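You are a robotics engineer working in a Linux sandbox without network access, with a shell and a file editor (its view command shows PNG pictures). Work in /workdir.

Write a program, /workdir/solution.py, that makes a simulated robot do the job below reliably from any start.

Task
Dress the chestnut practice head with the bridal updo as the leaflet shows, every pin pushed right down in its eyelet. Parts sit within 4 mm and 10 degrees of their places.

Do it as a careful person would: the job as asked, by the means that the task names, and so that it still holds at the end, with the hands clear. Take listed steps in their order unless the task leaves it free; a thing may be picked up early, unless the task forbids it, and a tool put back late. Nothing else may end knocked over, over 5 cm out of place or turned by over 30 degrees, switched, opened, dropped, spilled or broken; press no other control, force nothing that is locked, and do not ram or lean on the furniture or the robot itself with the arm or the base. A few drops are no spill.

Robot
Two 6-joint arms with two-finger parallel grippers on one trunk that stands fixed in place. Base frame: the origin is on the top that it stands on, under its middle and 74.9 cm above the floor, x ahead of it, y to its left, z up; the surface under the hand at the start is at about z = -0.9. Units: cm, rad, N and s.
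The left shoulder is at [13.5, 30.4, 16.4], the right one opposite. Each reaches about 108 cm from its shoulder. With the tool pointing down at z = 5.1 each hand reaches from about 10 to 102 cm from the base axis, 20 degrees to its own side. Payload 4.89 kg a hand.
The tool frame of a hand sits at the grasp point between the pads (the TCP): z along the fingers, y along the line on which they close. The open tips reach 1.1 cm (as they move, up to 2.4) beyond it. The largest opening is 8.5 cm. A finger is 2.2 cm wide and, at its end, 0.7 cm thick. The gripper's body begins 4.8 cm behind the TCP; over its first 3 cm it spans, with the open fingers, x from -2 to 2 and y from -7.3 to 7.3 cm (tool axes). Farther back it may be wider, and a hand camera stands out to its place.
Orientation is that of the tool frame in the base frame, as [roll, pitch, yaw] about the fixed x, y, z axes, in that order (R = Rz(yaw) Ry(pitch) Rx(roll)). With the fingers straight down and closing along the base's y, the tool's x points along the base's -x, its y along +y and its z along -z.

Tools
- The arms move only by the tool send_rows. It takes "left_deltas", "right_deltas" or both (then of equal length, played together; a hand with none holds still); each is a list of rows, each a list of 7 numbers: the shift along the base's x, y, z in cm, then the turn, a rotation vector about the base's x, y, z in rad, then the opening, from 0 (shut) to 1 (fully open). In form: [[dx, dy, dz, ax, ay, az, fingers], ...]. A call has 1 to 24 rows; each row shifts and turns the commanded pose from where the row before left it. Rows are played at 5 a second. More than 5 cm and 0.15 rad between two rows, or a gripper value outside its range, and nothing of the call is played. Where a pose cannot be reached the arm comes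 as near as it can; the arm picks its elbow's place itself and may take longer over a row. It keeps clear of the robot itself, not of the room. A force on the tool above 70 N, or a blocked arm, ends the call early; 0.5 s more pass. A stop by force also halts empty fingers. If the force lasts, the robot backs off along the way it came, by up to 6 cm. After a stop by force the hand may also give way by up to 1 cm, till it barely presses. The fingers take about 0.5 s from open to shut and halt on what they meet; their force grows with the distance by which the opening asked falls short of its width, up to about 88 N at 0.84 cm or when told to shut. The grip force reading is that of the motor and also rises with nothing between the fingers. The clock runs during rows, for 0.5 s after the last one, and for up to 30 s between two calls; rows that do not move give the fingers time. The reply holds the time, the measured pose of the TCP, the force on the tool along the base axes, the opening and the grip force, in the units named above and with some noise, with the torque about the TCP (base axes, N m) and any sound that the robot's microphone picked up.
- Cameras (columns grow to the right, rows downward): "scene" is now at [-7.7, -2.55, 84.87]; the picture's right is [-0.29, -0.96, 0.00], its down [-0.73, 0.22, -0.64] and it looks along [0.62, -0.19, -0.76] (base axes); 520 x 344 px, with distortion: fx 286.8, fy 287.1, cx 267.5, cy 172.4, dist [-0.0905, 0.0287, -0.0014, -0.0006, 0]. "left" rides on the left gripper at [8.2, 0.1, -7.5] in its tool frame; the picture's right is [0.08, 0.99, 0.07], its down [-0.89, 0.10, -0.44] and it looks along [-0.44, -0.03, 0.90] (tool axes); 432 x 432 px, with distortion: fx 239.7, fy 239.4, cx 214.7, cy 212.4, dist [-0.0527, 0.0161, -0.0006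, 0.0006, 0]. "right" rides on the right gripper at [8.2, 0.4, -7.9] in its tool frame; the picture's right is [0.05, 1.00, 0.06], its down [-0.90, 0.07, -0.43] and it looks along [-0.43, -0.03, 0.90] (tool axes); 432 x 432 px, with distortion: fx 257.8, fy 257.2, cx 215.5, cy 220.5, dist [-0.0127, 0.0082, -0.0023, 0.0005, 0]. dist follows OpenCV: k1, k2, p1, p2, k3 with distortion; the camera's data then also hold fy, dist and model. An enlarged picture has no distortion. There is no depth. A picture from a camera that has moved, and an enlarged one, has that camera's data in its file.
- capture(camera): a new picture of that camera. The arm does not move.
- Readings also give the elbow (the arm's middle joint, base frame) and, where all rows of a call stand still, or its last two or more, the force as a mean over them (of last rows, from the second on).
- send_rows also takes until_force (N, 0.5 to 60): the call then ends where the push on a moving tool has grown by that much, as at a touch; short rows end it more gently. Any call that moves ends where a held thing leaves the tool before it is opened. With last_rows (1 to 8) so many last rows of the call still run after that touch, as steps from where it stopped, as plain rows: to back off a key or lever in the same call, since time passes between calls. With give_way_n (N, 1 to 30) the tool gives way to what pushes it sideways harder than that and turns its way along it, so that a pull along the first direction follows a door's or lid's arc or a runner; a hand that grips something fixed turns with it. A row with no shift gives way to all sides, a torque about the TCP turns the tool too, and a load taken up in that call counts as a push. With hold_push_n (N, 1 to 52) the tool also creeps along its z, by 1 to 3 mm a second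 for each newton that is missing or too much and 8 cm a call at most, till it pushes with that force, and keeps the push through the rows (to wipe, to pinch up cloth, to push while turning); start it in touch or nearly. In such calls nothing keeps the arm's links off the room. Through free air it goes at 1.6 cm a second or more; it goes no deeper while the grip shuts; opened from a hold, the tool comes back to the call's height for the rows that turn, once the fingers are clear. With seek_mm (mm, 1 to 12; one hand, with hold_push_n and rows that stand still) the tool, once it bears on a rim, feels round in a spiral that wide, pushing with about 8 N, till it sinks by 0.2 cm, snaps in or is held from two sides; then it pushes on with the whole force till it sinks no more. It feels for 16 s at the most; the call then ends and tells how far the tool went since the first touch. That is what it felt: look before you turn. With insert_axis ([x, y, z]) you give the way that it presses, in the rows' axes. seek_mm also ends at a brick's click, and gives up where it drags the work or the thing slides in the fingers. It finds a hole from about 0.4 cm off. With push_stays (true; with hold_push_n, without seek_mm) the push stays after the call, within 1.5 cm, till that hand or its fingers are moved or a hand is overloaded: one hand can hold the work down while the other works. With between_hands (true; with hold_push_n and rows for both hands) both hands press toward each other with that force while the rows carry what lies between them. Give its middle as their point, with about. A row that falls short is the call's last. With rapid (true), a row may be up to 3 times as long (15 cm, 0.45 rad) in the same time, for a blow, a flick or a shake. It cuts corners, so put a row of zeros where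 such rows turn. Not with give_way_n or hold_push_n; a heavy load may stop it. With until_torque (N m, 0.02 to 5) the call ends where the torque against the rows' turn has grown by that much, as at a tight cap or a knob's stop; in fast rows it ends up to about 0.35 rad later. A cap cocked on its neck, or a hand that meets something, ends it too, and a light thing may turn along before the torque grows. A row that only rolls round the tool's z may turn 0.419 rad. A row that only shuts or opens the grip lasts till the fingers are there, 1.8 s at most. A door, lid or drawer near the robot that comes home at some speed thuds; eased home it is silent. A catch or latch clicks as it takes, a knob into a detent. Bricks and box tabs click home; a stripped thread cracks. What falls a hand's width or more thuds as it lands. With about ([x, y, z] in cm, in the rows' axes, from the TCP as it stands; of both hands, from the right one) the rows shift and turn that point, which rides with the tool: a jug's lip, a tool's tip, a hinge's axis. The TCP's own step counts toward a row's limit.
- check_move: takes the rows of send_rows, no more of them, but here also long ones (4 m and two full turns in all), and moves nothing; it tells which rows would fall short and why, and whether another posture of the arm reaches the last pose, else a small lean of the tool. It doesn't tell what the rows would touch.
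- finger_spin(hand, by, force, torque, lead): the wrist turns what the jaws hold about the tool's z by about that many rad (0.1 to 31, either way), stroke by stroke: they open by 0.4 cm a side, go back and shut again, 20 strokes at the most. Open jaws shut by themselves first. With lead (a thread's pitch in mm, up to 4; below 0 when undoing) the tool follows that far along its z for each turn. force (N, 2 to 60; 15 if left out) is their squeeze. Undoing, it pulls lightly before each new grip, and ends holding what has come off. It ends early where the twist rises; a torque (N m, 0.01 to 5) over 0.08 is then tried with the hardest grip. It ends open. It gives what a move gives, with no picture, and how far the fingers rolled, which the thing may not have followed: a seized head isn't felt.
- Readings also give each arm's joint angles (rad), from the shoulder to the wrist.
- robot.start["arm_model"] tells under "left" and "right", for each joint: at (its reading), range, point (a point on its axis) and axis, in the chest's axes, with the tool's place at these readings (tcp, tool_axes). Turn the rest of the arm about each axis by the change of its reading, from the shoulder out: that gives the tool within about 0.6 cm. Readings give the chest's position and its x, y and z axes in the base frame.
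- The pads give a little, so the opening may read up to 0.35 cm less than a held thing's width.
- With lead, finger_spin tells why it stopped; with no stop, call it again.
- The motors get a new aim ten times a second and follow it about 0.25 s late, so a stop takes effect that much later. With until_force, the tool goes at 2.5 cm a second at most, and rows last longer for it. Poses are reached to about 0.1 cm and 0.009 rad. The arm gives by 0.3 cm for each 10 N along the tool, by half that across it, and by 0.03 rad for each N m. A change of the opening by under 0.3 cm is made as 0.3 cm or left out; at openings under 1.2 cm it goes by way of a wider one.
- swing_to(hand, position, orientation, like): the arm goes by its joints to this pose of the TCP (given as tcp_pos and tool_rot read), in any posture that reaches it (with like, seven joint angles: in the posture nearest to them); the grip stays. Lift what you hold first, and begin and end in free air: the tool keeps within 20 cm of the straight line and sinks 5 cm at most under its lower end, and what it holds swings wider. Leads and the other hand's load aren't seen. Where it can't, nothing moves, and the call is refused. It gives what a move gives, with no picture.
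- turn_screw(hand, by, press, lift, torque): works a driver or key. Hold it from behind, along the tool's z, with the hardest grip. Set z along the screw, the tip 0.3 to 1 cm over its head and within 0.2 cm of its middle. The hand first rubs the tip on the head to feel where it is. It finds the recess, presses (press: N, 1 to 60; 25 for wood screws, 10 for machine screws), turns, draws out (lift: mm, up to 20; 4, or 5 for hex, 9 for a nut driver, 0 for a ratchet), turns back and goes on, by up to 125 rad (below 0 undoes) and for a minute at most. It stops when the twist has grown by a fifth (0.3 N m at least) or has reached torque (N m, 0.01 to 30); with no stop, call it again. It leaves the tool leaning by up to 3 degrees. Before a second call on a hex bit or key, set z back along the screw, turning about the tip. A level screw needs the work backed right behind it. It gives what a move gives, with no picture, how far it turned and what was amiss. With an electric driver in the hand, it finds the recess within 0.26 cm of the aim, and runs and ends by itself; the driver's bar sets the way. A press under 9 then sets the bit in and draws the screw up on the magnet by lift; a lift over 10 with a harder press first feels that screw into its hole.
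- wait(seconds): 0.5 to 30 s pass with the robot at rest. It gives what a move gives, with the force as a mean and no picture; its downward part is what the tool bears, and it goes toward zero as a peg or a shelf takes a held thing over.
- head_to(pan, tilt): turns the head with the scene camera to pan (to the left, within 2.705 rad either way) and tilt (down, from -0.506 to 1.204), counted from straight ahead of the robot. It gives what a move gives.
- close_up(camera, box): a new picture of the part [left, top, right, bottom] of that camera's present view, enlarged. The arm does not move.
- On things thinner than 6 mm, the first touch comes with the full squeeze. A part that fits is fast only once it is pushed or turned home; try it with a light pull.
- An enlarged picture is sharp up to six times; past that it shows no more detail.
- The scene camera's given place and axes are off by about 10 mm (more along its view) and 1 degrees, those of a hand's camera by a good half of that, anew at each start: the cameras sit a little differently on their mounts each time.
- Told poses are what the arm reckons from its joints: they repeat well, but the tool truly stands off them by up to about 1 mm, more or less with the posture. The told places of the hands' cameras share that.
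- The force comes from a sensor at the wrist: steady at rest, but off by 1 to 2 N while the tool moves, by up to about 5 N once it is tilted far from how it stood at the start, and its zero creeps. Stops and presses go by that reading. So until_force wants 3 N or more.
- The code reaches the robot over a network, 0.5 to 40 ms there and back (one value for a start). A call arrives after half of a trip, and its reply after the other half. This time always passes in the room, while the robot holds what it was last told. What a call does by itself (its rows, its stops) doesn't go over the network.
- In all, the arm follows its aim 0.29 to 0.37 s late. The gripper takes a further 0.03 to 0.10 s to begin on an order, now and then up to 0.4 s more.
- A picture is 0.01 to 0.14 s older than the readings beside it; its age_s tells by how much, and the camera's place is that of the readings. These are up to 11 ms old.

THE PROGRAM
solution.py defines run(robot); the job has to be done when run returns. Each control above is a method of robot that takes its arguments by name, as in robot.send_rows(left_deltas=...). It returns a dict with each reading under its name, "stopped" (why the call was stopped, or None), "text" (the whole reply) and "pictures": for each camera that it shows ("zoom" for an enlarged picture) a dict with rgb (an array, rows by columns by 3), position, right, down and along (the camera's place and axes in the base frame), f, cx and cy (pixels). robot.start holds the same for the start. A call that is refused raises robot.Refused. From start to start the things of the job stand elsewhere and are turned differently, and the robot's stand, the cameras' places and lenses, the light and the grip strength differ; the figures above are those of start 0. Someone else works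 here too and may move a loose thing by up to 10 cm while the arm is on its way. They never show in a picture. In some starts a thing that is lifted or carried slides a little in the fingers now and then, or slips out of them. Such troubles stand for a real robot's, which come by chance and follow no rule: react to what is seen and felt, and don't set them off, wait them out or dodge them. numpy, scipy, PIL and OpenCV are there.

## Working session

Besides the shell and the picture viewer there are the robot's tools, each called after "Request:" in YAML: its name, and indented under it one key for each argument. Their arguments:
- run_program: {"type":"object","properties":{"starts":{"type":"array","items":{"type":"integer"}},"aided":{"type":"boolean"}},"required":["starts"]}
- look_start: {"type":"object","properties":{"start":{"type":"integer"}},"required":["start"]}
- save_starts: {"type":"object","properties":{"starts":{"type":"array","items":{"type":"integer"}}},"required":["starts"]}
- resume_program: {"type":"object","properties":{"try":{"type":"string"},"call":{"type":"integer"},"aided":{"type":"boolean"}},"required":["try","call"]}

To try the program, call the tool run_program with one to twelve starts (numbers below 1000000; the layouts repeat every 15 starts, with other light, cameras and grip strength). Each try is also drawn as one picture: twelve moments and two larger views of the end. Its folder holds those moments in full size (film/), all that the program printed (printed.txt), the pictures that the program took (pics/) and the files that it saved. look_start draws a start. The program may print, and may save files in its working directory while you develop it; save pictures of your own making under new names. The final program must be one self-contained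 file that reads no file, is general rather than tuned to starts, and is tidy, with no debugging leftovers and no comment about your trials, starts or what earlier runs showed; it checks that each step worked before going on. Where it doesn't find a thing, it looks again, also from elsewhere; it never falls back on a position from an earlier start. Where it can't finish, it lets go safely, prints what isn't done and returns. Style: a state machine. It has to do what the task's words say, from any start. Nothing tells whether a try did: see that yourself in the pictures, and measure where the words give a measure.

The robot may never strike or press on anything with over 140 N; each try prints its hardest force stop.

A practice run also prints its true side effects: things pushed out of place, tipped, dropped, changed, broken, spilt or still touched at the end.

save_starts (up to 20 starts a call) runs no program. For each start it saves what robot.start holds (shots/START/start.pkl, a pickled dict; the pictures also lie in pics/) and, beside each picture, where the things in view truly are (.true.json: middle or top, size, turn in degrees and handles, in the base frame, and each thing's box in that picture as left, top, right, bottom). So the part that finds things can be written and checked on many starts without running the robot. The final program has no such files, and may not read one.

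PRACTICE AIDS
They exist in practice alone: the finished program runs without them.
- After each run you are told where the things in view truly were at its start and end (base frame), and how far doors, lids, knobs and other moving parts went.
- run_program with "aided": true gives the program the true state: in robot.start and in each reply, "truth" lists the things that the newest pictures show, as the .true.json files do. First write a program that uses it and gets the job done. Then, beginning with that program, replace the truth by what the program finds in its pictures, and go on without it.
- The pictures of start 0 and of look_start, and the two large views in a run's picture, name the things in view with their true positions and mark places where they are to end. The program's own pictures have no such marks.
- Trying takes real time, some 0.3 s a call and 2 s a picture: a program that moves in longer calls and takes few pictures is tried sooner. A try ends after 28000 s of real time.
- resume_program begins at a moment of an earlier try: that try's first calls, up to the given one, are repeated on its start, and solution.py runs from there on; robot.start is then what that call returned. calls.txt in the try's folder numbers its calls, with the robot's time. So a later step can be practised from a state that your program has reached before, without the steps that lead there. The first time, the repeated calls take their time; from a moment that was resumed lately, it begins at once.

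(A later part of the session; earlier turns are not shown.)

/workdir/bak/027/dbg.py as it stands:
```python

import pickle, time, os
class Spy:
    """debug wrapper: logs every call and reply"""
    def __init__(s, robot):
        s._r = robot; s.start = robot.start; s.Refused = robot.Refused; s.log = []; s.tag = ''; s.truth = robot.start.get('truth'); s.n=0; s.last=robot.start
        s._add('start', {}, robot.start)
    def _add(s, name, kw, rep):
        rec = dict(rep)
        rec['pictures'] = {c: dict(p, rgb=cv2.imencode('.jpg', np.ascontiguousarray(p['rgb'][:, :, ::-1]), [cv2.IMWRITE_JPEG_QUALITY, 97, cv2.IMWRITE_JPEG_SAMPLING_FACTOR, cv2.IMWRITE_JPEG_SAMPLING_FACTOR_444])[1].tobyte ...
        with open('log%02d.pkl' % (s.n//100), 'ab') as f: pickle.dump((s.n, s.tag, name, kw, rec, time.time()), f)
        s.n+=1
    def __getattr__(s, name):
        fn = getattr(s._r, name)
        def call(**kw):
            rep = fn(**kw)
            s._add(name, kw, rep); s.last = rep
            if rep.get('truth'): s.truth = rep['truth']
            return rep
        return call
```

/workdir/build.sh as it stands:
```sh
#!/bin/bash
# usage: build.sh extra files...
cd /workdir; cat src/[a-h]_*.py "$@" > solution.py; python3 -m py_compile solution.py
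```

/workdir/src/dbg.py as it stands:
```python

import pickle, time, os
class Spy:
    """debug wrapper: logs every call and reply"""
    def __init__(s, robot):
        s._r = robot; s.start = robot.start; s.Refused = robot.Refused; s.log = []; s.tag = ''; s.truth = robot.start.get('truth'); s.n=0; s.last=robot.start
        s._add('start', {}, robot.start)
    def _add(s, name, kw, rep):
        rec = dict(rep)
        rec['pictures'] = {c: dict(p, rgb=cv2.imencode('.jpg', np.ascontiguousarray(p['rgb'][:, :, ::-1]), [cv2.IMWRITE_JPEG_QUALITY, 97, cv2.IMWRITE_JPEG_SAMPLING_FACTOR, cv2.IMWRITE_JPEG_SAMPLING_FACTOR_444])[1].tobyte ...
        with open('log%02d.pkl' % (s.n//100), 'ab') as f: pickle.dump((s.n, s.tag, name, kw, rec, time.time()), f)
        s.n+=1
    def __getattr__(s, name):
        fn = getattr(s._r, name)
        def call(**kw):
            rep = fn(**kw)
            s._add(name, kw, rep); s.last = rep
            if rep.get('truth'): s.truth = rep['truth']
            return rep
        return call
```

```bash
cd /workdir && ./build.sh src/dbg.py src/dbg2.py && python -c "import solution" && mkdir -p bak/034 && cp src/*.py bak/034/ && wc -l src/*.py && ls runs | tail -30 && df -h /workdir | tail -1
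```

```text
   305 src/a_core.py
    72 src/b_cam.py
   202 src/c_see.py
   221 src/d_shape.py
    20 src/dbg.py
    67 src/dbg2.py
   215 src/e_find.py
   271 src/f_arm.py
   149 src/g_bench.py
   289 src/g_plan.py
   390 src/h_job.py
    33 src/x.py
    38 src/x0.py
    66 src/x1.py
    24 src/x2.py
    19 src/x3.py
    72 src/x4.py
    33 src/x5.py
  2486 total
022_start19
022_start21
022_start22
022_start23
022_start24
022_start25
022_start26
022_start27
022_start28
023_start17
023_start18
024_start15
024_start17
024_start18
025_start17
026_start17
027_start15
027_start17
027_start18
027_start22
027_start26
027_start27
028_start22
029_start22
031_start19
031_start22
032_start19
032_start22
033_start19
033_start22
/dev/vda        252G  3.9G   78G   5% /
```

Request:
run_program:
  starts: [19,21,23,24,25,28,29,31,26,27,18,22]

```text
start 19: the program ran to its end; ended at 1872 s after 1060 calls; force stops 0; side effects: none; picture: runs/034_start19/film.png
truly, at the start (base frame, cm): hair bun middle [73.4, -16.9, 1.3], turned 151.0 degrees; plait ring middle [58.7, 24.8, 0.7], turned 122.0 degrees; pin curl middle [91.2, 3.8, 1.8], turned 128.0 degrees; pin curl middle [96.3, 1.1, 1.8], turned -83.0 degrees; pin curl middle [85.2, -0.1, 1.8], turned -159.0 degrees; pin curl middle [79.7, -30.1, 1.8], turned -47.0 degrees; pin curl middle [91.4, -4.2, 1.8], turned -156.0 degrees; pearl pin middle [86.6, 42.6, 2.9], turned 119.0 degrees; blossom pin middle [82.4, 40.3, 2.7], turned 64.0 degrees; blossom pin middle [78.5, 42.3, 2.7], turned -174.0 degrees; pearl pin middle [81.9, 50.8, 2.9], turned 177.0 degrees; blossom pin middle [77.8, 48.5, 2.7], turned 158.0 degrees; pearl pin middle [79.6, 55.0, 2.9], turned 18.0 degrees; blossom pin middle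 [72.9, 52.5, 2.7], turned 134.0 degrees; rose pin middle [82.7, -20.8, 0.5], turned -165.0 degrees; leaflet middle [53.6, -23.4, 12.8], turned 92.0 degrees
truly, at the end (base frame, cm): hair bun middle [82.2, 12.9, 22.0], turned 99.0 degrees; plait ring middle [82.4, 12.9, 20.5], turned 54.0 degrees; pin curl middle [91.2, 3.8, 1.8], turned 128.0 degrees; pin curl middle [80.9, 10.2, 23.2], turned 48.0 degrees; pin curl middle [79.2, 13.4, 23.2], turned -151.0 degrees; pin curl middle [84.4, 10.7, 23.2], turned -148.0 degrees; pin curl middle [84.9, 14.3, 23.2], turned -119.0 degrees; pearl pin middle [88.4, 13.8, 21.5], turned -125.0 degrees; blossom pin middle [78.9, 7.9, 21.3], turned -10.0 degrees; blossom pin middle [77.6, 16.4, 21.3], turned -21.0 degrees; pearl pin middle [83.3, 6.8, 21.5], turned -163.0 degrees; blossom pin middle [86.0, 17.8, 21.3], turned 153.0 degrees; pearl pin middle [76.4, 11.9, 21.5], turned 149.0 degrees; blossom pin middle [87.3, 9.4, 21.3], turned 121.0 degrees; rose pin middle [82.7, -20.8, 0.5], turned -165.0 degrees

start 21: the program ran to its end; ended at 2132 s after 1287 calls; force stops 0; side effects: none; picture: runs/034_start21/film.png
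truly, at the start (base frame, cm): hair bun middle [60.5, 17.4, 1.2], turned 15.0 degrees; plait ring middle [60.2, 32.4, 0.5], turned 123.0 degrees; pin curl middle [72.7, -20.2, 1.6], turned -107.0 degrees; pin curl middle [79.0, -7.3, 0.7], turned -160.0 degrees; pin curl middle [84.0, -8.8, 0.7], turned 177.0 degrees; pin curl middle [87.0, 4.3, 1.6], turned -38.0 degrees; pin curl middle [101.9, -36.3, 1.6], turned -176.0 degrees; pearl pin middle [84.1, 31.5, 2.9], turned -179.0 degrees; blossom pin middle [79.0, 31.5, 2.7], turned 85.0 degrees; pearl pin middle [84.2, 36.6, 2.9], turned -53.0 degrees; blossom pin middle [79.1, 36.6, 2.7], turned -20.0 degrees; pearl pin middle [84.2, 41.7, 2.9], turned 60.0 degrees; blossom pin middle [79.1, 41.7, 2.7], turned 89.0 degrees; rose pin middle [89.8, -20.2, 4.0], turned -61.0 degrees; leaflet middle [46.8, -27.2, 12.8], turned 97.0 degrees
truly, at the end (base frame, cm): hair bun middle [80.6, 11.0, 23.5], turned 26.0 degrees; plait ring middle [80.5, 11.0, 21.9], turned -126.0 degrees; pin curl middle [82.7, 8.6, 24.9], turned -62.0 degrees; pin curl middle [83.5, 12.4, 24.9], turned 44.0 degrees; pin curl middle [77.3, 11.5, 24.9], turned 10.0 degrees; pin curl middle [80.1, 14.2, 24.9], turned -153.0 degrees; pin curl middle [78.9, 8.1, 24.9], turned -69.0 degrees; pearl pin middle [81.5, 4.5, 23.0], turned -167.0 degrees; blossom pin middle [84.4, 16.2, 22.7], turned 161.0 degrees; pearl pin middle [87.0, 11.9, 23.0], turned 173.0 degrees; blossom pin middle [75.2, 14.9, 22.7], turned 167.0 degrees; pearl pin middle [74.0, 10.1, 23.0], turned 101.0 degrees; blossom pin middle [85.8, 7.1, 22.7], turned -76.0 degrees; blossom pin middle [76.5, 5.7, 22.7], turned -18.0 degrees; rose pin middle [80.6, 10.8, 25.3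], turned -17.0 degrees

start 23: the program ran to its end; ended at 1793 s after 1056 calls; force stops 0; side effects: none; picture: runs/034_start23/film.png
truly, at the start (base frame, cm): hair bun middle [75.2, -1.9, 0.9], turned -103.0 degrees; plait ring middle [53.8, 34.1, 0.3], turned 107.0 degrees; pin curl middle [63.1, -12.0, 0.5], turned -179.0 degrees; pin curl middle [81.2, -35.3, 1.4], turned 82.0 degrees; pin curl middle [68.4, -24.6, 0.5], turned 38.0 degrees; pin curl middle [95.5, -5.0, 0.5], turned -104.0 degrees; pin curl middle [88.7, -4.8, 0.5], turned 143.0 degrees; pearl pin middle [80.8, 37.5, 2.6], turned 136.0 degrees; blossom pin middle [77.0, 33.6, -0.2], turned 101.0 degrees; pearl pin middle [80.6, 42.5, 2.6], turned 23.0 degrees; blossom pin middle [75.6, 42.3, 2.4], turned 62.0 degrees; blossom pin middle [75.4, 47.3, 2.4], turned -82.0 degrees; pearl pin middle [80.3, 52.5, 2.6], turned -56.0 degrees; blossom pin middle [73.5, 62.2, 0.2], turned -171.0 degrees; rose pin middle [65.1, 5.2, 0.1], turned 122.0 degrees; leaflet middle [46.9, -19.3, 11.6], turned 116.0 degrees
truly, at the end (base frame, cm): hair bun middle [77.8, 16.8, 22.9], turned -110.0 degrees; plait ring middle [77.7, 16.9, 21.2], turned 56.0 degrees; pin curl middle [80.3, 14.9, 24.2], turned -56.0 degrees; pin curl middle [77.0, 20.0, 24.2], turned -49.0 degrees; pin curl middle [80.4, 18.6, 24.2], turned -102.0 degrees; pin curl middle [74.6, 17.0, 24.2], turned 9.0 degrees; pin curl middle [76.7, 13.8, 24.2], turned 10.0 degrees; pearl pin middle [76.4, 23.1, 22.3], turned 122.0 degrees; blossom pin middle [74.1, 11.5, 22.1], turned -9.0 degrees; pearl pin middle [71.3, 15.6, 22.3], turned -28.0 degrees; blossom pin middle [81.2, 22.1, 22.1], turned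 163.0 degrees; blossom pin middle [83.1, 13.3, 22.1], turned 58.0 degrees; pearl pin middle [79.0, 10.7, 22.3], turned 170.0 degrees; blossom pin middle [72.3, 20.5, 22.1], turned -32.0 degrees; rose pin middle [77.8, 16.8, 24.6], turned 16.0 degrees

start 24: the program ran to its end; ended at 1837 s after 1118 calls; force stops 0; side effects: none; picture: runs/034_start24/film.png
truly, at the start (base frame, cm): hair bun middle [59.9, 15.3, 1.2], turned 114.0 degrees; plait ring middle [52.9, 37.2, 0.6], turned 130.0 degrees; pin curl middle [65.0, 11.6, 1.7], turned -2.0 degrees; pin curl middle [88.1, -27.4, 1.7], turned 64.0 degrees; pin curl middle [79.5, 0.0, 1.7], turned 110.0 degrees; pin curl middle [92.3, -9.0, 1.7], turned -12.0 degrees; pin curl middle [80.3, -33.6, 1.7], turned 120.0 degrees; pearl pin middle [79.5, 46.0, 2.9], turned 128.0 degrees; blossom pin middle [74.9, 44.3, 2.7], turned -37.0 degrees; pearl pin middle [77.8, 50.6, 2.9], turned 119.0 degrees; blossom pin middle [73.1, 48.9, 2.7], turned 110.0 degrees; pearl pin middle [76.0, 55.3, 2.9], turned 45.0 degrees; blossom pin middle [71.4, 53.5, 2.7], turned -108.0 degrees; pearl pin middle [66.9, 68.0, 0.2], turned 59.0 degrees; blossom pin middle [69.7, 58.2, 2.7], turned 47.0 degrees; rose pin middle [73.5, -7.4, 0.4], turned -42.0 degrees
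truly, at the end (base frame, cm): hair bun middle [75.6, 18.1, 22.9], turned 101.0 degrees; plait ring middle [75.7, 18.1, 21.3], turned -168.0 degrees; pin curl middle [74.2, 15.1, 24.2], turned -157.0 degrees; pin curl middle [78.3, 19.6, 24.2], turned 105.0 degrees; pin curl middle [74.9, 21.1, 24.2], turned -61.0 degrees; pin curl middle [77.8, 15.9, 24.2], turned -30.0 degrees; pin curl middle [72.3, 18.5, 24.2], turned 107.0 degrees; pearl pin middle [81.9, 19.4, 22.3], turned 115.0 degrees; blossom pin middle [79.2, 23.5, 22.1], turned -93.0 degrees; pearl pin middle [69.4, 16.8, 22.3], turned -55.0 degrees; blossom pin middle [70.5, 21.6, 22.1], turned -75.0 degrees; pearl pin middle [77.0, 11.9, 22.3], turned -133.0 degrees; blossom pin middle [81.1, 14.7, 22.1], turned 30.0 degrees; pearl pin middle [74.5, 24.3, 22.3], turned 8.0 degrees; blossom pin middle [72.3, 12.8, 22.1], turned -7.0 degrees; rose pin middle [75.7, 18.1, 24.6], turned 95.0 degrees

start 25: the program ran to its end; ended at 1683 s after 1104 calls; force stops 0; side effects: updo curl on the floor; picture: runs/034_start25/film.png
truly, at the start (base frame, cm): hair bun middle [52.0, 11.6, 1.2], turned -154.0 degrees; plait ring middle [63.4, 29.2, 0.6], turned 82.0 degrees; pin curl middle [95.2, -27.6, 0.8], turned 97.0 degrees; pin curl middle [85.3, 10.0, 0.8], turned 7.0 degrees; pin curl middle [64.8, -7.8, 0.8], turned 179.0 degrees; pin curl middle [76.8, -2.3, 0.8], turned -8.0 degrees; pin curl middle [78.2, -33.5, 0.8], turned 60.0 degrees; pearl pin middle [78.2, 49.0, 2.7], turned -122.0 degrees; blossom pin middle [74.3, 46.8, 2.5], turned 34.0 degrees; pearl pin middle [76.0, 53.0, 2.7], turned 173.0 degrees; blossom pin middle [72.0, 50.7, 2.5], turned 119.0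 degrees; pearl pin middle [73.7, 56.9, 2.7], turned 164.0 degrees; blossom pin middle [69.8, 54.7, 2.5], turned -50.0 degrees; pearl pin middle [71.5, 60.9, 2.7], turned 126.0 degrees; blossom pin middle [67.5, 58.7, 2.5], turned -69.0 degrees; rose pin middle [78.1, -17.3, 0.4], turned 42.0 degrees
truly, at the end (base frame, cm): hair bun middle [75.2, 16.5, 21.1], turned -115.0 degrees; plait ring middle [75.4, 16.6, 19.6], turned 101.0 degrees; pin curl middle [74.1, 13.9, 22.3], turned -56.0 degrees; pin curl middle [72.3, 16.9, 22.3], turned -176.0 degrees; pin curl middle [74.6, 19.4, 22.3], turned 4.0 degrees; pin curl middle [77.7, 18.0, 22.3], turned -98.0 degrees; pearl pin middle [69.7, 15.4, 20.6], turned 95.0 degrees; blossom pin middle [72.2, 11.7, 20.4], turned -62.0 degrees; pearl pin middle [81.0, 17.7, 20.6], turned -142.0 degrees; blossom pin middle [78.6, 21.4, 20.4], turned 24.0 degrees; pearl pin middle [74.2, 22.3, 20.6], turned -18.0 degrees; blossom pin middle [70.5, 19.8, 20.4], turned 89.0 degrees; pearl pin middle [76.5, 10.8, 20.6], turned 113.0 degrees; blossom pin middle [80.2, 13.4, 20.4], turned -110.0 degrees; rose pin middle [78.1, -17.3, 0.4], turned 42.0 degrees

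start 28: the program did not end by itself; ended at 186 s after 126 calls; force stops 0; side effects: none; picture: runs/034_start28/film.png
truly, at the start (base frame, cm): hair bun middle [74.7, -12.4, 1.1], turned 4.0 degrees; plait ring middle [52.8, 18.8, 0.5], turned 136.0 degrees; pin curl middle [80.0, -21.8, 1.9], turned -143.0 degrees; pin curl middle [85.2, -13.2, 0.7], turned -18.0 degrees; pin curl middle [72.4, -31.1, 0.7], turned 100.0 degrees; pin curl middle [63.4, -6.5, 1.5], turned 109.0 degrees; pin curl middle [68.7, -31.0, 1.5], turned -117.0 degrees; pearl pin middle [81.3, 29.8, 2.6], turned -98.0 degrees; blossom pin middle [76.8, 30.2, 2.4], turned -177.0 degrees; pearl pin middle [81.7, 34.2, 2.6], turned -151.0 degrees; blossom pin middle [77.2, 34.6, 2.4], turned 146.0 degrees; pearl pin middle [82.1, 38.7, 2.6], turned -174.0 degrees; blossom pin middle [77.6, 39.0, 2.4], turned -79.0 degrees; pearl pin middle [81.3, 46.8, 1.2], turned 50.0 degrees; blossom pin middle [78.0, 43.5, 2.4], turned 85.0 degrees; rose pin middle [55.4, -8.2, 0.3], turned 156.0 degrees
truly, at the end (base frame, cm): hair bun middle [74.7, -12.4, 1.1], turned 4.0 degrees; plait ring middle [52.8, 18.8, 0.5], turned 136.0 degrees; pin curl middle [72.4, -31.1, 0.7], turned 100.0 degrees; pin curl middle [63.4, -6.5, 1.5], turned 109.0 degrees; pin curl middle [68.7, -31.0, 1.5], turned -117.0 degrees; pearl pin middle [81.3, 29.8, 2.6], turned -98.0 degrees; blossom pin middle [76.8, 30.2, 2.4], turned -177.0 degrees; pearl pin middle [81.7, 34.2, 2.6], turned -151.0 degrees; blossom pin middle [77.2, 34.6, 2.4], turned 146.0 degrees; pearl pin middle [82.1, 38.7, 2.6], turned -174.0 degrees; blossom pin middle [77.6, 39.0, 2.4], turned -79.0 degrees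; pearl pin middle [81.3, 46.8, 1.2], turned 50.0 degrees; blossom pin middle [78.0, 43.5, 2.4], turned 85.0 degrees; rose pin middle [55.4, -8.2, 0.3], turned 156.0 degrees; pin holder middle [79.7, 36.6, 1.1], turned 85.0 degrees

start 29: the program ran to its end; ended at 1602 s after 953 calls; force stops 0; side effects: none; picture: runs/034_start29/film.png
truly, at the start (base frame, cm): hair bun middle [55.8, -18.1, 1.7], turned 41.0 degrees; plait ring middle [47.0, 11.4, 1.1], turned 84.0 degrees; pin curl middle [55.0, -38.3, 1.3], turned 66.0 degrees; pin curl middle [60.4, -32.0, 1.3], turned -4.0 degrees; pin curl middle [67.0, -49.7, 1.3], turned 84.0 degrees; pin curl middle [81.6, -45.9, 1.3], turned 153.0 degrees; pin curl middle [82.1, -20.3, 1.3], turned -61.0 degrees; pearl pin middle [79.4, 14.9, 3.3], turned 102.0 degrees; blossom pin middle [74.5, 15.5, 3.1], turned 1.0 degrees; pearl pin middle [80.0, 19.8, 3.3], turned 35.0 degrees; blossom pin middle [75.1, 20.4, 3.1], turned 132.0 degrees; pearl pin middle [80.5, 24.6, 3.3], turned 173.0 degrees; blossom pin middle [75.7, 25.2, 3.1], turned -157.0 degrees; pearl pin middle [81.1, 29.5, 3.3], turned -62.0 degrees; blossom pin middle [76.3, 30.1, 3.1], turned 156.0 degrees; rose pin middle [70.6, -20.1, 0.9], turned -2.0 degrees
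truly, at the end (base frame, cm): hair bun middle [70.5, -5.2, 23.1], turned 16.0 degrees; plait ring middle [70.5, -5.5, 21.5], turned 44.0 degrees; pin curl middle [73.6, -4.4, 24.4], turned -127.0 degrees; pin curl middle [67.6, -4.2, 24.4], turned -84.0 degrees; pin curl middle [72.2, -7.8, 24.4], turned -140.0 degrees; pin curl middle [81.6, -45.9, 1.3], turned 153.0 degrees; pin curl middle [70.5, -2.2, 24.4], turned 37.0 degrees; pearl pin middle [76.8, -5.5, 22.6], turned -130.0 degrees; blossom pin middle [75.0, -1.2, 22.4], turned -102.0 degrees; pearl pin middle [70.4, -11.7, 22.6], turned 22.0 degrees; blossom pin middle [74.9, -9.9, 22.4], turned 84.0 degrees; pearl pin middle [64.2, -5.4, 22.6], turned -137.0 degrees; blossom pin middle [66.0, -9.9, 22.4], turned 93.0 degrees; pearl pin middle [70.6, 0.7, 22.6], turned -33.0 degrees; blossom pin middle [66.1, -1.0, 22.4], turned 28.0 degrees; rose pin middle [70.6, -20.1, 0.9], turned -2.0 degrees

start 31: the program ran to its end; ended at 1433 s after 824 calls; force stops 0; side effects: none; picture: runs/034_start31/film.png
truly, at the start (base frame, cm): hair bun middle [65.9, -17.7, 1.6], turned 49.0 degrees; plait ring middle [69.9, 15.0, 1.0], turned 133.0 degrees; pin curl middle [74.9, -32.1, 1.1], turned -118.0 degrees; pin curl middle [73.2, -28.6, 1.1], turned 158.0 degrees; pin curl middle [93.3, -8.6, 1.1], turned -96.0 degrees; pin curl middle [87.7, -17.4, 1.1], turned -47.0 degrees; pin curl middle [75.6, -38.7, 1.1], turned -177.0 degrees; pearl pin middle [89.4, 28.0, 3.2], turned 69.0 degrees; blossom pin middle [84.6, 27.3, 3.0], turned -77.0 degrees; pearl pin middle [88.7, 32.9, 3.2], turned 47.0 degrees; blossom pin middle [83.9, 32.2, 3.0], turned 32.0 degrees; pearl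 pin middle [88.0, 37.7, 3.2], turned -142.0 degrees; blossom pin middle [80.6, 37.7, 3.0], turned 71.0 degrees; rose pin middle [67.8, -34.3, 0.7], turned 83.0 degrees; leaflet middle [44.9, -32.3, 13.4], turned 99.0 degrees
truly, at the end (base frame, cm): hair bun middle [79.6, -1.7, 22.9], turned 22.0 degrees; plait ring middle [79.5, -1.6, 21.3], turned 139.0 degrees; pin curl middle [79.4, 1.4, 24.1], turned 39.0 degrees; pin curl middle [81.6, -4.1, 24.1], turned 49.0 degrees; pin curl middle [93.3, -8.6, 1.1], turned -96.0 degrees; pin curl middle [76.5, -1.0, 24.1], turned 47.0 degrees; pin curl middle [77.9, -4.4, 24.1], turned 26.0 degrees; pearl pin middle [73.4, -2.1, 22.3], turned 15.0 degrees; blossom pin middle [83.6, 3.2, 22.1], turned -30.0 degrees; blossom pin middle [74.8, 2.5, 22.1], turned -87.0 degrees; rose pin middle [67.8, -34.3, 0.7], turned 83.0 degrees

start 26: the program ran to its end; ended at 1993 s after 1140 calls; force stops 0; side effects: none; picture: runs/034_start26/film.png
truly, at the start (base frame, cm): hair bun middle [69.2, -18.0, 1.6], turned -18.0 degrees; plait ring middle [63.4, 18.7, 1.0], turned 104.0 degrees; pin curl middle [65.0, -31.2, 1.2], turned 147.0 degrees; pin curl middle [81.2, -5.9, 1.2], turned -8.0 degrees; pin curl middle [89.8, -32.0, 2.1], turned -7.0 degrees; pin curl middle [90.7, -17.9, 1.9], turned 134.0 degrees; pin curl middle [68.5, -3.3, 2.1], turned 21.0 degrees; pearl pin middle [88.0, 35.2, 3.3], turned 24.0 degrees; blossom pin middle [82.9, 34.7, 3.1], turned 32.0 degrees; pearl pin middle [87.6, 40.3, 3.3], turned 160.0 degrees; blossom pin middle [82.5, 39.8, 3.1], turned -17.0 degrees; blossom pin middle [79.9, 55.3, 0.5], turned 147.0 degrees; rose pin middle [75.2, -37.9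, 0.7], turned -142.0 degrees; leaflet middle [51.7, -33.2, 13.7], turned 96.0 degrees
truly, at the end (base frame, cm): hair bun middle [79.6, 4.8, 24.0], turned -49.0 degrees; plait ring middle [79.4, 5.0, 22.3], turned 96.0 degrees; pin curl middle [77.9, 2.0, 25.3], turned 52.0 degrees; pin curl middle [76.4, 5.5, 25.3], turned 50.0 degrees; pin curl middle [82.5, 6.1, 25.3], turned 176.0 degrees; pin curl middle [79.3, 8.2, 25.3], turned -64.0 degrees; pin curl middle [81.7, 2.4, 25.3], turned -180.0 degrees; pearl pin middle [80.1, -1.5, 23.4], turned 150.0 degrees; blossom pin middle [83.4, 10.1, 23.2], turned -170.0 degrees; pearl pin middle [85.8, 5.7, 23.4], turned 41.0 degrees; blossom pin middle [84.4, 0.9, 23.2], turned 96.0 degrees; blossom pin middle [75.3, -0.1, 23.2], turned -94.0 degrees; blossom pin middle [74.4, 9.2, 23.2], turned 64.0 degrees; rose pin middle [79.5, 4.9, 25.7], turned 76.0 degrees

start 27: the program ran to its end; ended at 1951 s after 1137 calls; force stops 0; side effects: none; picture: runs/034_start27/film.png
truly, at the start (base frame, cm): hair bun middle [67.7, -17.3, 1.6], turned 11.0 degrees; plait ring middle [60.7, 11.4, 1.0], turned 84.0 degrees; pin curl middle [81.4, -25.4, 2.1], turned 34.0 degrees; pin curl middle [77.9, -40.5, 2.1], turned -91.0 degrees; pin curl middle [67.6, -37.5, 2.1], turned 75.0 degrees; pin curl middle [88.6, -27.6, 2.1], turned 129.0 degrees; pin curl middle [87.1, -32.6, 2.1], turned -160.0 degrees; pearl pin middle [87.7, 13.8, 3.2], turned -114.0 degrees; blossom pin middle [82.8, 13.1, 3.0], turned -73.0 degrees; pearl pin middle [86.9, 18.7, 3.2], turned 33.0 degrees; blossom pin middle [82.1, 17.9, 3.0], turned 137.0 degrees; pearl pin middle [86.2, 23.5, 3.2], turned 47.0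 degrees; blossom pin middle [81.4, 22.8, 3.0], turned 145.0 degrees; pearl pin middle [85.5, 28.4, 3.2], turned 46.0 degrees; blossom pin middle [83.3, 39.0, 1.5], turned -78.0 degrees; rose pin middle [64.6, -5.7, 0.8], turned 60.0 degrees
truly, at the end (base frame, cm): hair bun middle [80.2, -6.4, 23.0], turned 17.0 degrees; plait ring middle [80.2, -6.4, 21.4], turned 43.0 degrees; pin curl middle [83.2, -5.4, 24.3], turned -162.0 degrees; pin curl middle [80.3, -3.2, 24.3], turned -150.0 degrees; pin curl middle [82.0, -9.0, 24.3], turned 108.0 degrees; pin curl middle [77.1, -5.4, 24.3], turned 171.0 degrees; pin curl middle [78.3, -8.9, 24.3], turned 150.0 degrees; pearl pin middle [79.9, -12.6, 22.5], turned -72.0 degrees; blossom pin middle [84.8, -2.1, 22.3], turned 7.0 degrees; pearl pin middle [80.4, -0.2, 22.5], turned -2.0 degrees; blossom pin middle [75.7, -10.7, 22.3], turned 21.0 degrees; pearl pin middle [74.0, -6.1, 22.5], turned -50.0 degrees; blossom pin middle [84.5, -10.9, 22.3], turned -108.0 degrees; pearl pin middle [86.5, -6.6, 22.5], turned -41.0 degrees; blossom pin middle [76.0, -1.8, 22.3], turned -142.0 degrees; rose pin middle [80.3, -6.3, 24.7], turned 62.0 degrees

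start 18: the program ran to its end; ended at 1830 s after 1116 calls; force stops 0; side effects: none; picture: runs/034_start18/film.png
truly, at the start (base frame, cm): hair bun middle [62.3, -25.7, 1.3], turned -15.0 degrees; plait ring middle [67.0, 10.3, 0.8], turned 91.0 degrees; pin curl middle [89.3, -19.2, 1.0], turned -57.0 degrees; pin curl middle [82.2, -53.2, 1.0], turned 106.0 degrees; pin curl middle [76.3, -20.6, 1.0], turned -145.0 degrees; pin curl middle [89.0, -25.0, 1.0], turned 51.0 degrees; pin curl middle [58.8, -2.5, 1.0], turned 38.0 degrees; pearl pin middle [85.3, 17.3, 2.8], turned 177.0 degrees; blossom pin middle [80.9, 17.1, 2.6], turned 124.0 degrees; pearl pin middle [85.1, 21.8, 2.8], turned -8.0 degrees; blossom pin middle [80.7, 21.6, 2.6], turned 126.0 degrees; pearl pin middle [84.9, 26.2, 2.8], turned -138.0 degrees; blossom pin middle [80.5, 26.0, 2.6], turned -58.0 degrees; pearl pin middle [84.7, 30.7, 2.8], turned -159.0 degrees; blossom pin middle [83.6, 38.8, 0.7], turned -40.0 degrees; rose pin middle [71.0, -17.2, 0.6], turned -139.0 degrees
truly, at the end (base frame, cm): hair bun middle [79.1, -8.0, 20.9], turned -54.0 degrees; plait ring middle [79.2, -7.9, 19.4], turned 44.0 degrees; pin curl middle [80.8, -10.3, 22.0], turned 78.0 degrees; pin curl middle [79.1, -5.0, 22.0], turned -107.0 degrees; pin curl middle [81.8, -7.0, 22.0], turned 66.0 degrees; pin curl middle [77.4, -10.2, 22.0], turned 60.0 degrees; pin curl middle [76.4, -7.1, 22.0], turned 89.0 degrees; pearl pin middle [73.5, -7.8, 20.4], turned -136.0 degrees; blossom pin middle [75.1, -11.7, 20.2], turned -129.0 degrees; pearl pin middle [79.2, -13.6, 20.4], turned -15.0 degrees; blossom pin middle [83.4, -4.0, 20.2], turned 19.0 degrees; pearl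 pin middle [79.3, -2.2, 20.4], turned 79.0 degrees; blossom pin middle [83.2, -12.1, 20.2], turned 64.0 degrees; pearl pin middle [84.9, -8.0, 20.4], turned 37.0 degrees; blossom pin middle [75.3, -3.7, 20.2], turned -128.0 degrees; rose pin middle [79.2, -7.8, 22.4], turned -104.0 degrees

start 22: the program ran to its end; ended at 1885 s after 1116 calls; force stops 0; side effects: none; picture: runs/034_start22/film.png
truly, at the start (base frame, cm): hair bun middle [66.2, -14.4, 1.4], turned 7.0 degrees; plait ring middle [62.1, 30.3, 0.9], turned 97.0 degrees; pin curl middle [84.2, -5.1, 1.8], turned 5.0 degrees; pin curl middle [84.6, 1.5, 1.8], turned 47.0 degrees; pin curl middle [80.1, -25.4, 1.8], turned -147.0 degrees; pin curl middle [87.0, -40.8, 1.8], turned 149.0 degrees; pin curl middle [67.0, 1.0, 1.8], turned -5.0 degrees; pearl pin middle [85.1, 36.1, 2.9], turned -55.0 degrees; blossom pin middle [81.9, 33.0, 2.7], turned 21.0 degrees; pearl pin middle [82.0, 39.3, 2.9], turned -7.0 degrees; blossom pin middle [78.8, 36.2, 2.7], turned 70.0 degrees; pearl pin middle [78.8, 42.5, 2.9], turned 137.0 degrees; blossom pin middle [75.7, 39.3, 2.7], turned 148.0 degrees; pearl pin middle [75.7, 45.6, 2.9], turned -46.0 degrees; blossom pin middle [60.5, 57.6, 0.4], turned -129.0 degrees; rose pin middle [83.6, -3.2, 0.6], turned -79.0 degrees
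truly, at the end (base frame, cm): hair bun middle [76.7, 13.3, 20.8], turned -41.0 degrees; plait ring middle [76.8, 13.2, 19.4], turned -37.0 degrees; pin curl middle [78.9, 11.6, 22.0], turned 18.0 degrees; pin curl middle [76.0, 16.1, 22.0], turned 92.0 degrees; pin curl middle [73.9, 13.5, 22.0], turned 144.0 degrees; pin curl middle [79.1, 14.9, 22.0], turned 166.0 degrees; pin curl middle [75.6, 10.8, 22.0], turned 73.0 degrees; pearl pin middle [77.6, 7.6, 20.3], turned -159.0 degrees; blossom pin middle [73.4, 8.6, 20.1], turned -178.0 degrees; pearl pin middle [76.0, 18.9, 20.3], turned 153.0 degrees; blossom pin middle [81.4, 9.8, 20.1], turned 71.0 degrees; pearl pin middle [82.5, 14.0, 20.3], turned 30.0 degrees; blossom pin middle [72.3, 16.6, 20.1], turned -81.0 degrees; pearl pin middle [71.3, 12.4, 20.3], turned 140.0 degrees; blossom pin middle [80.2, 17.7, 20.1], turned 151.0 degrees; rose pin middle [76.8, 13.2, 22.3], turned 31.0 degrees
```

```bash
cd /workdir && cat ts.py && for s in 19 25 28 29 31; do echo "== $s"; cat runs/034_start$s/printed.txt | tail -20; done
```

```text
import sys,glob,re
for d in sorted(glob.glob(f'/workdir/runs/{sys.argv[1]}_start*'),key=lambda d:int(d.split('start')[1])):
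    if len(sys.argv)>2 and d.split('start')[1] not in sys.argv[2:]: continue
    L=open(d+'/trace.txt').read().split('\n'); out=[]; prouds=[]; part=''; lows=0; lays=0; cpu=0
    for i,l in enumerate(L):
        m=re.match(r'\[(\d+)\] (\w+) n=(\d+) t=(\S+) cpu=(\S+) ?(.*)',l)
        if m:
            k,name,n,t,c,rest=m.groups(); cpu=max(cpu,float(c))
            if name=='inspect': part=re.sub(' +',' ',rest); lows=0
            if name=='press' and rest: prouds.append(float(rest.split()[1]))
            if name in('check_hoop','review'): out.append(f'  [{k}] '+re.sub(' +',' ',rest))
            if name=='lay_down': lays+=1
            if name=='lower':
                lows+=1
                if lows>1: out.append(f'  [{k}] n={n} lower again {part.split()[0]}')
            if L[i-1].startswith('Setback'): out.append(f'  [{k}] n={n} '+L[i-1][11:].replace('the commanded pose is now the measured one','')[:110]+' | '+part)
        elif l.startswith('Not done'): out.append('  '+l)
    print(d.split('/')[-1],f'presses {len(prouds)} proud {min(prouds,default=0)}..{max(prouds,default=0)} laydowns {lays} maxcpu {cpu}'); print('\n'.join(out))
== 19
== 25
== 28
== 29
== 31
```

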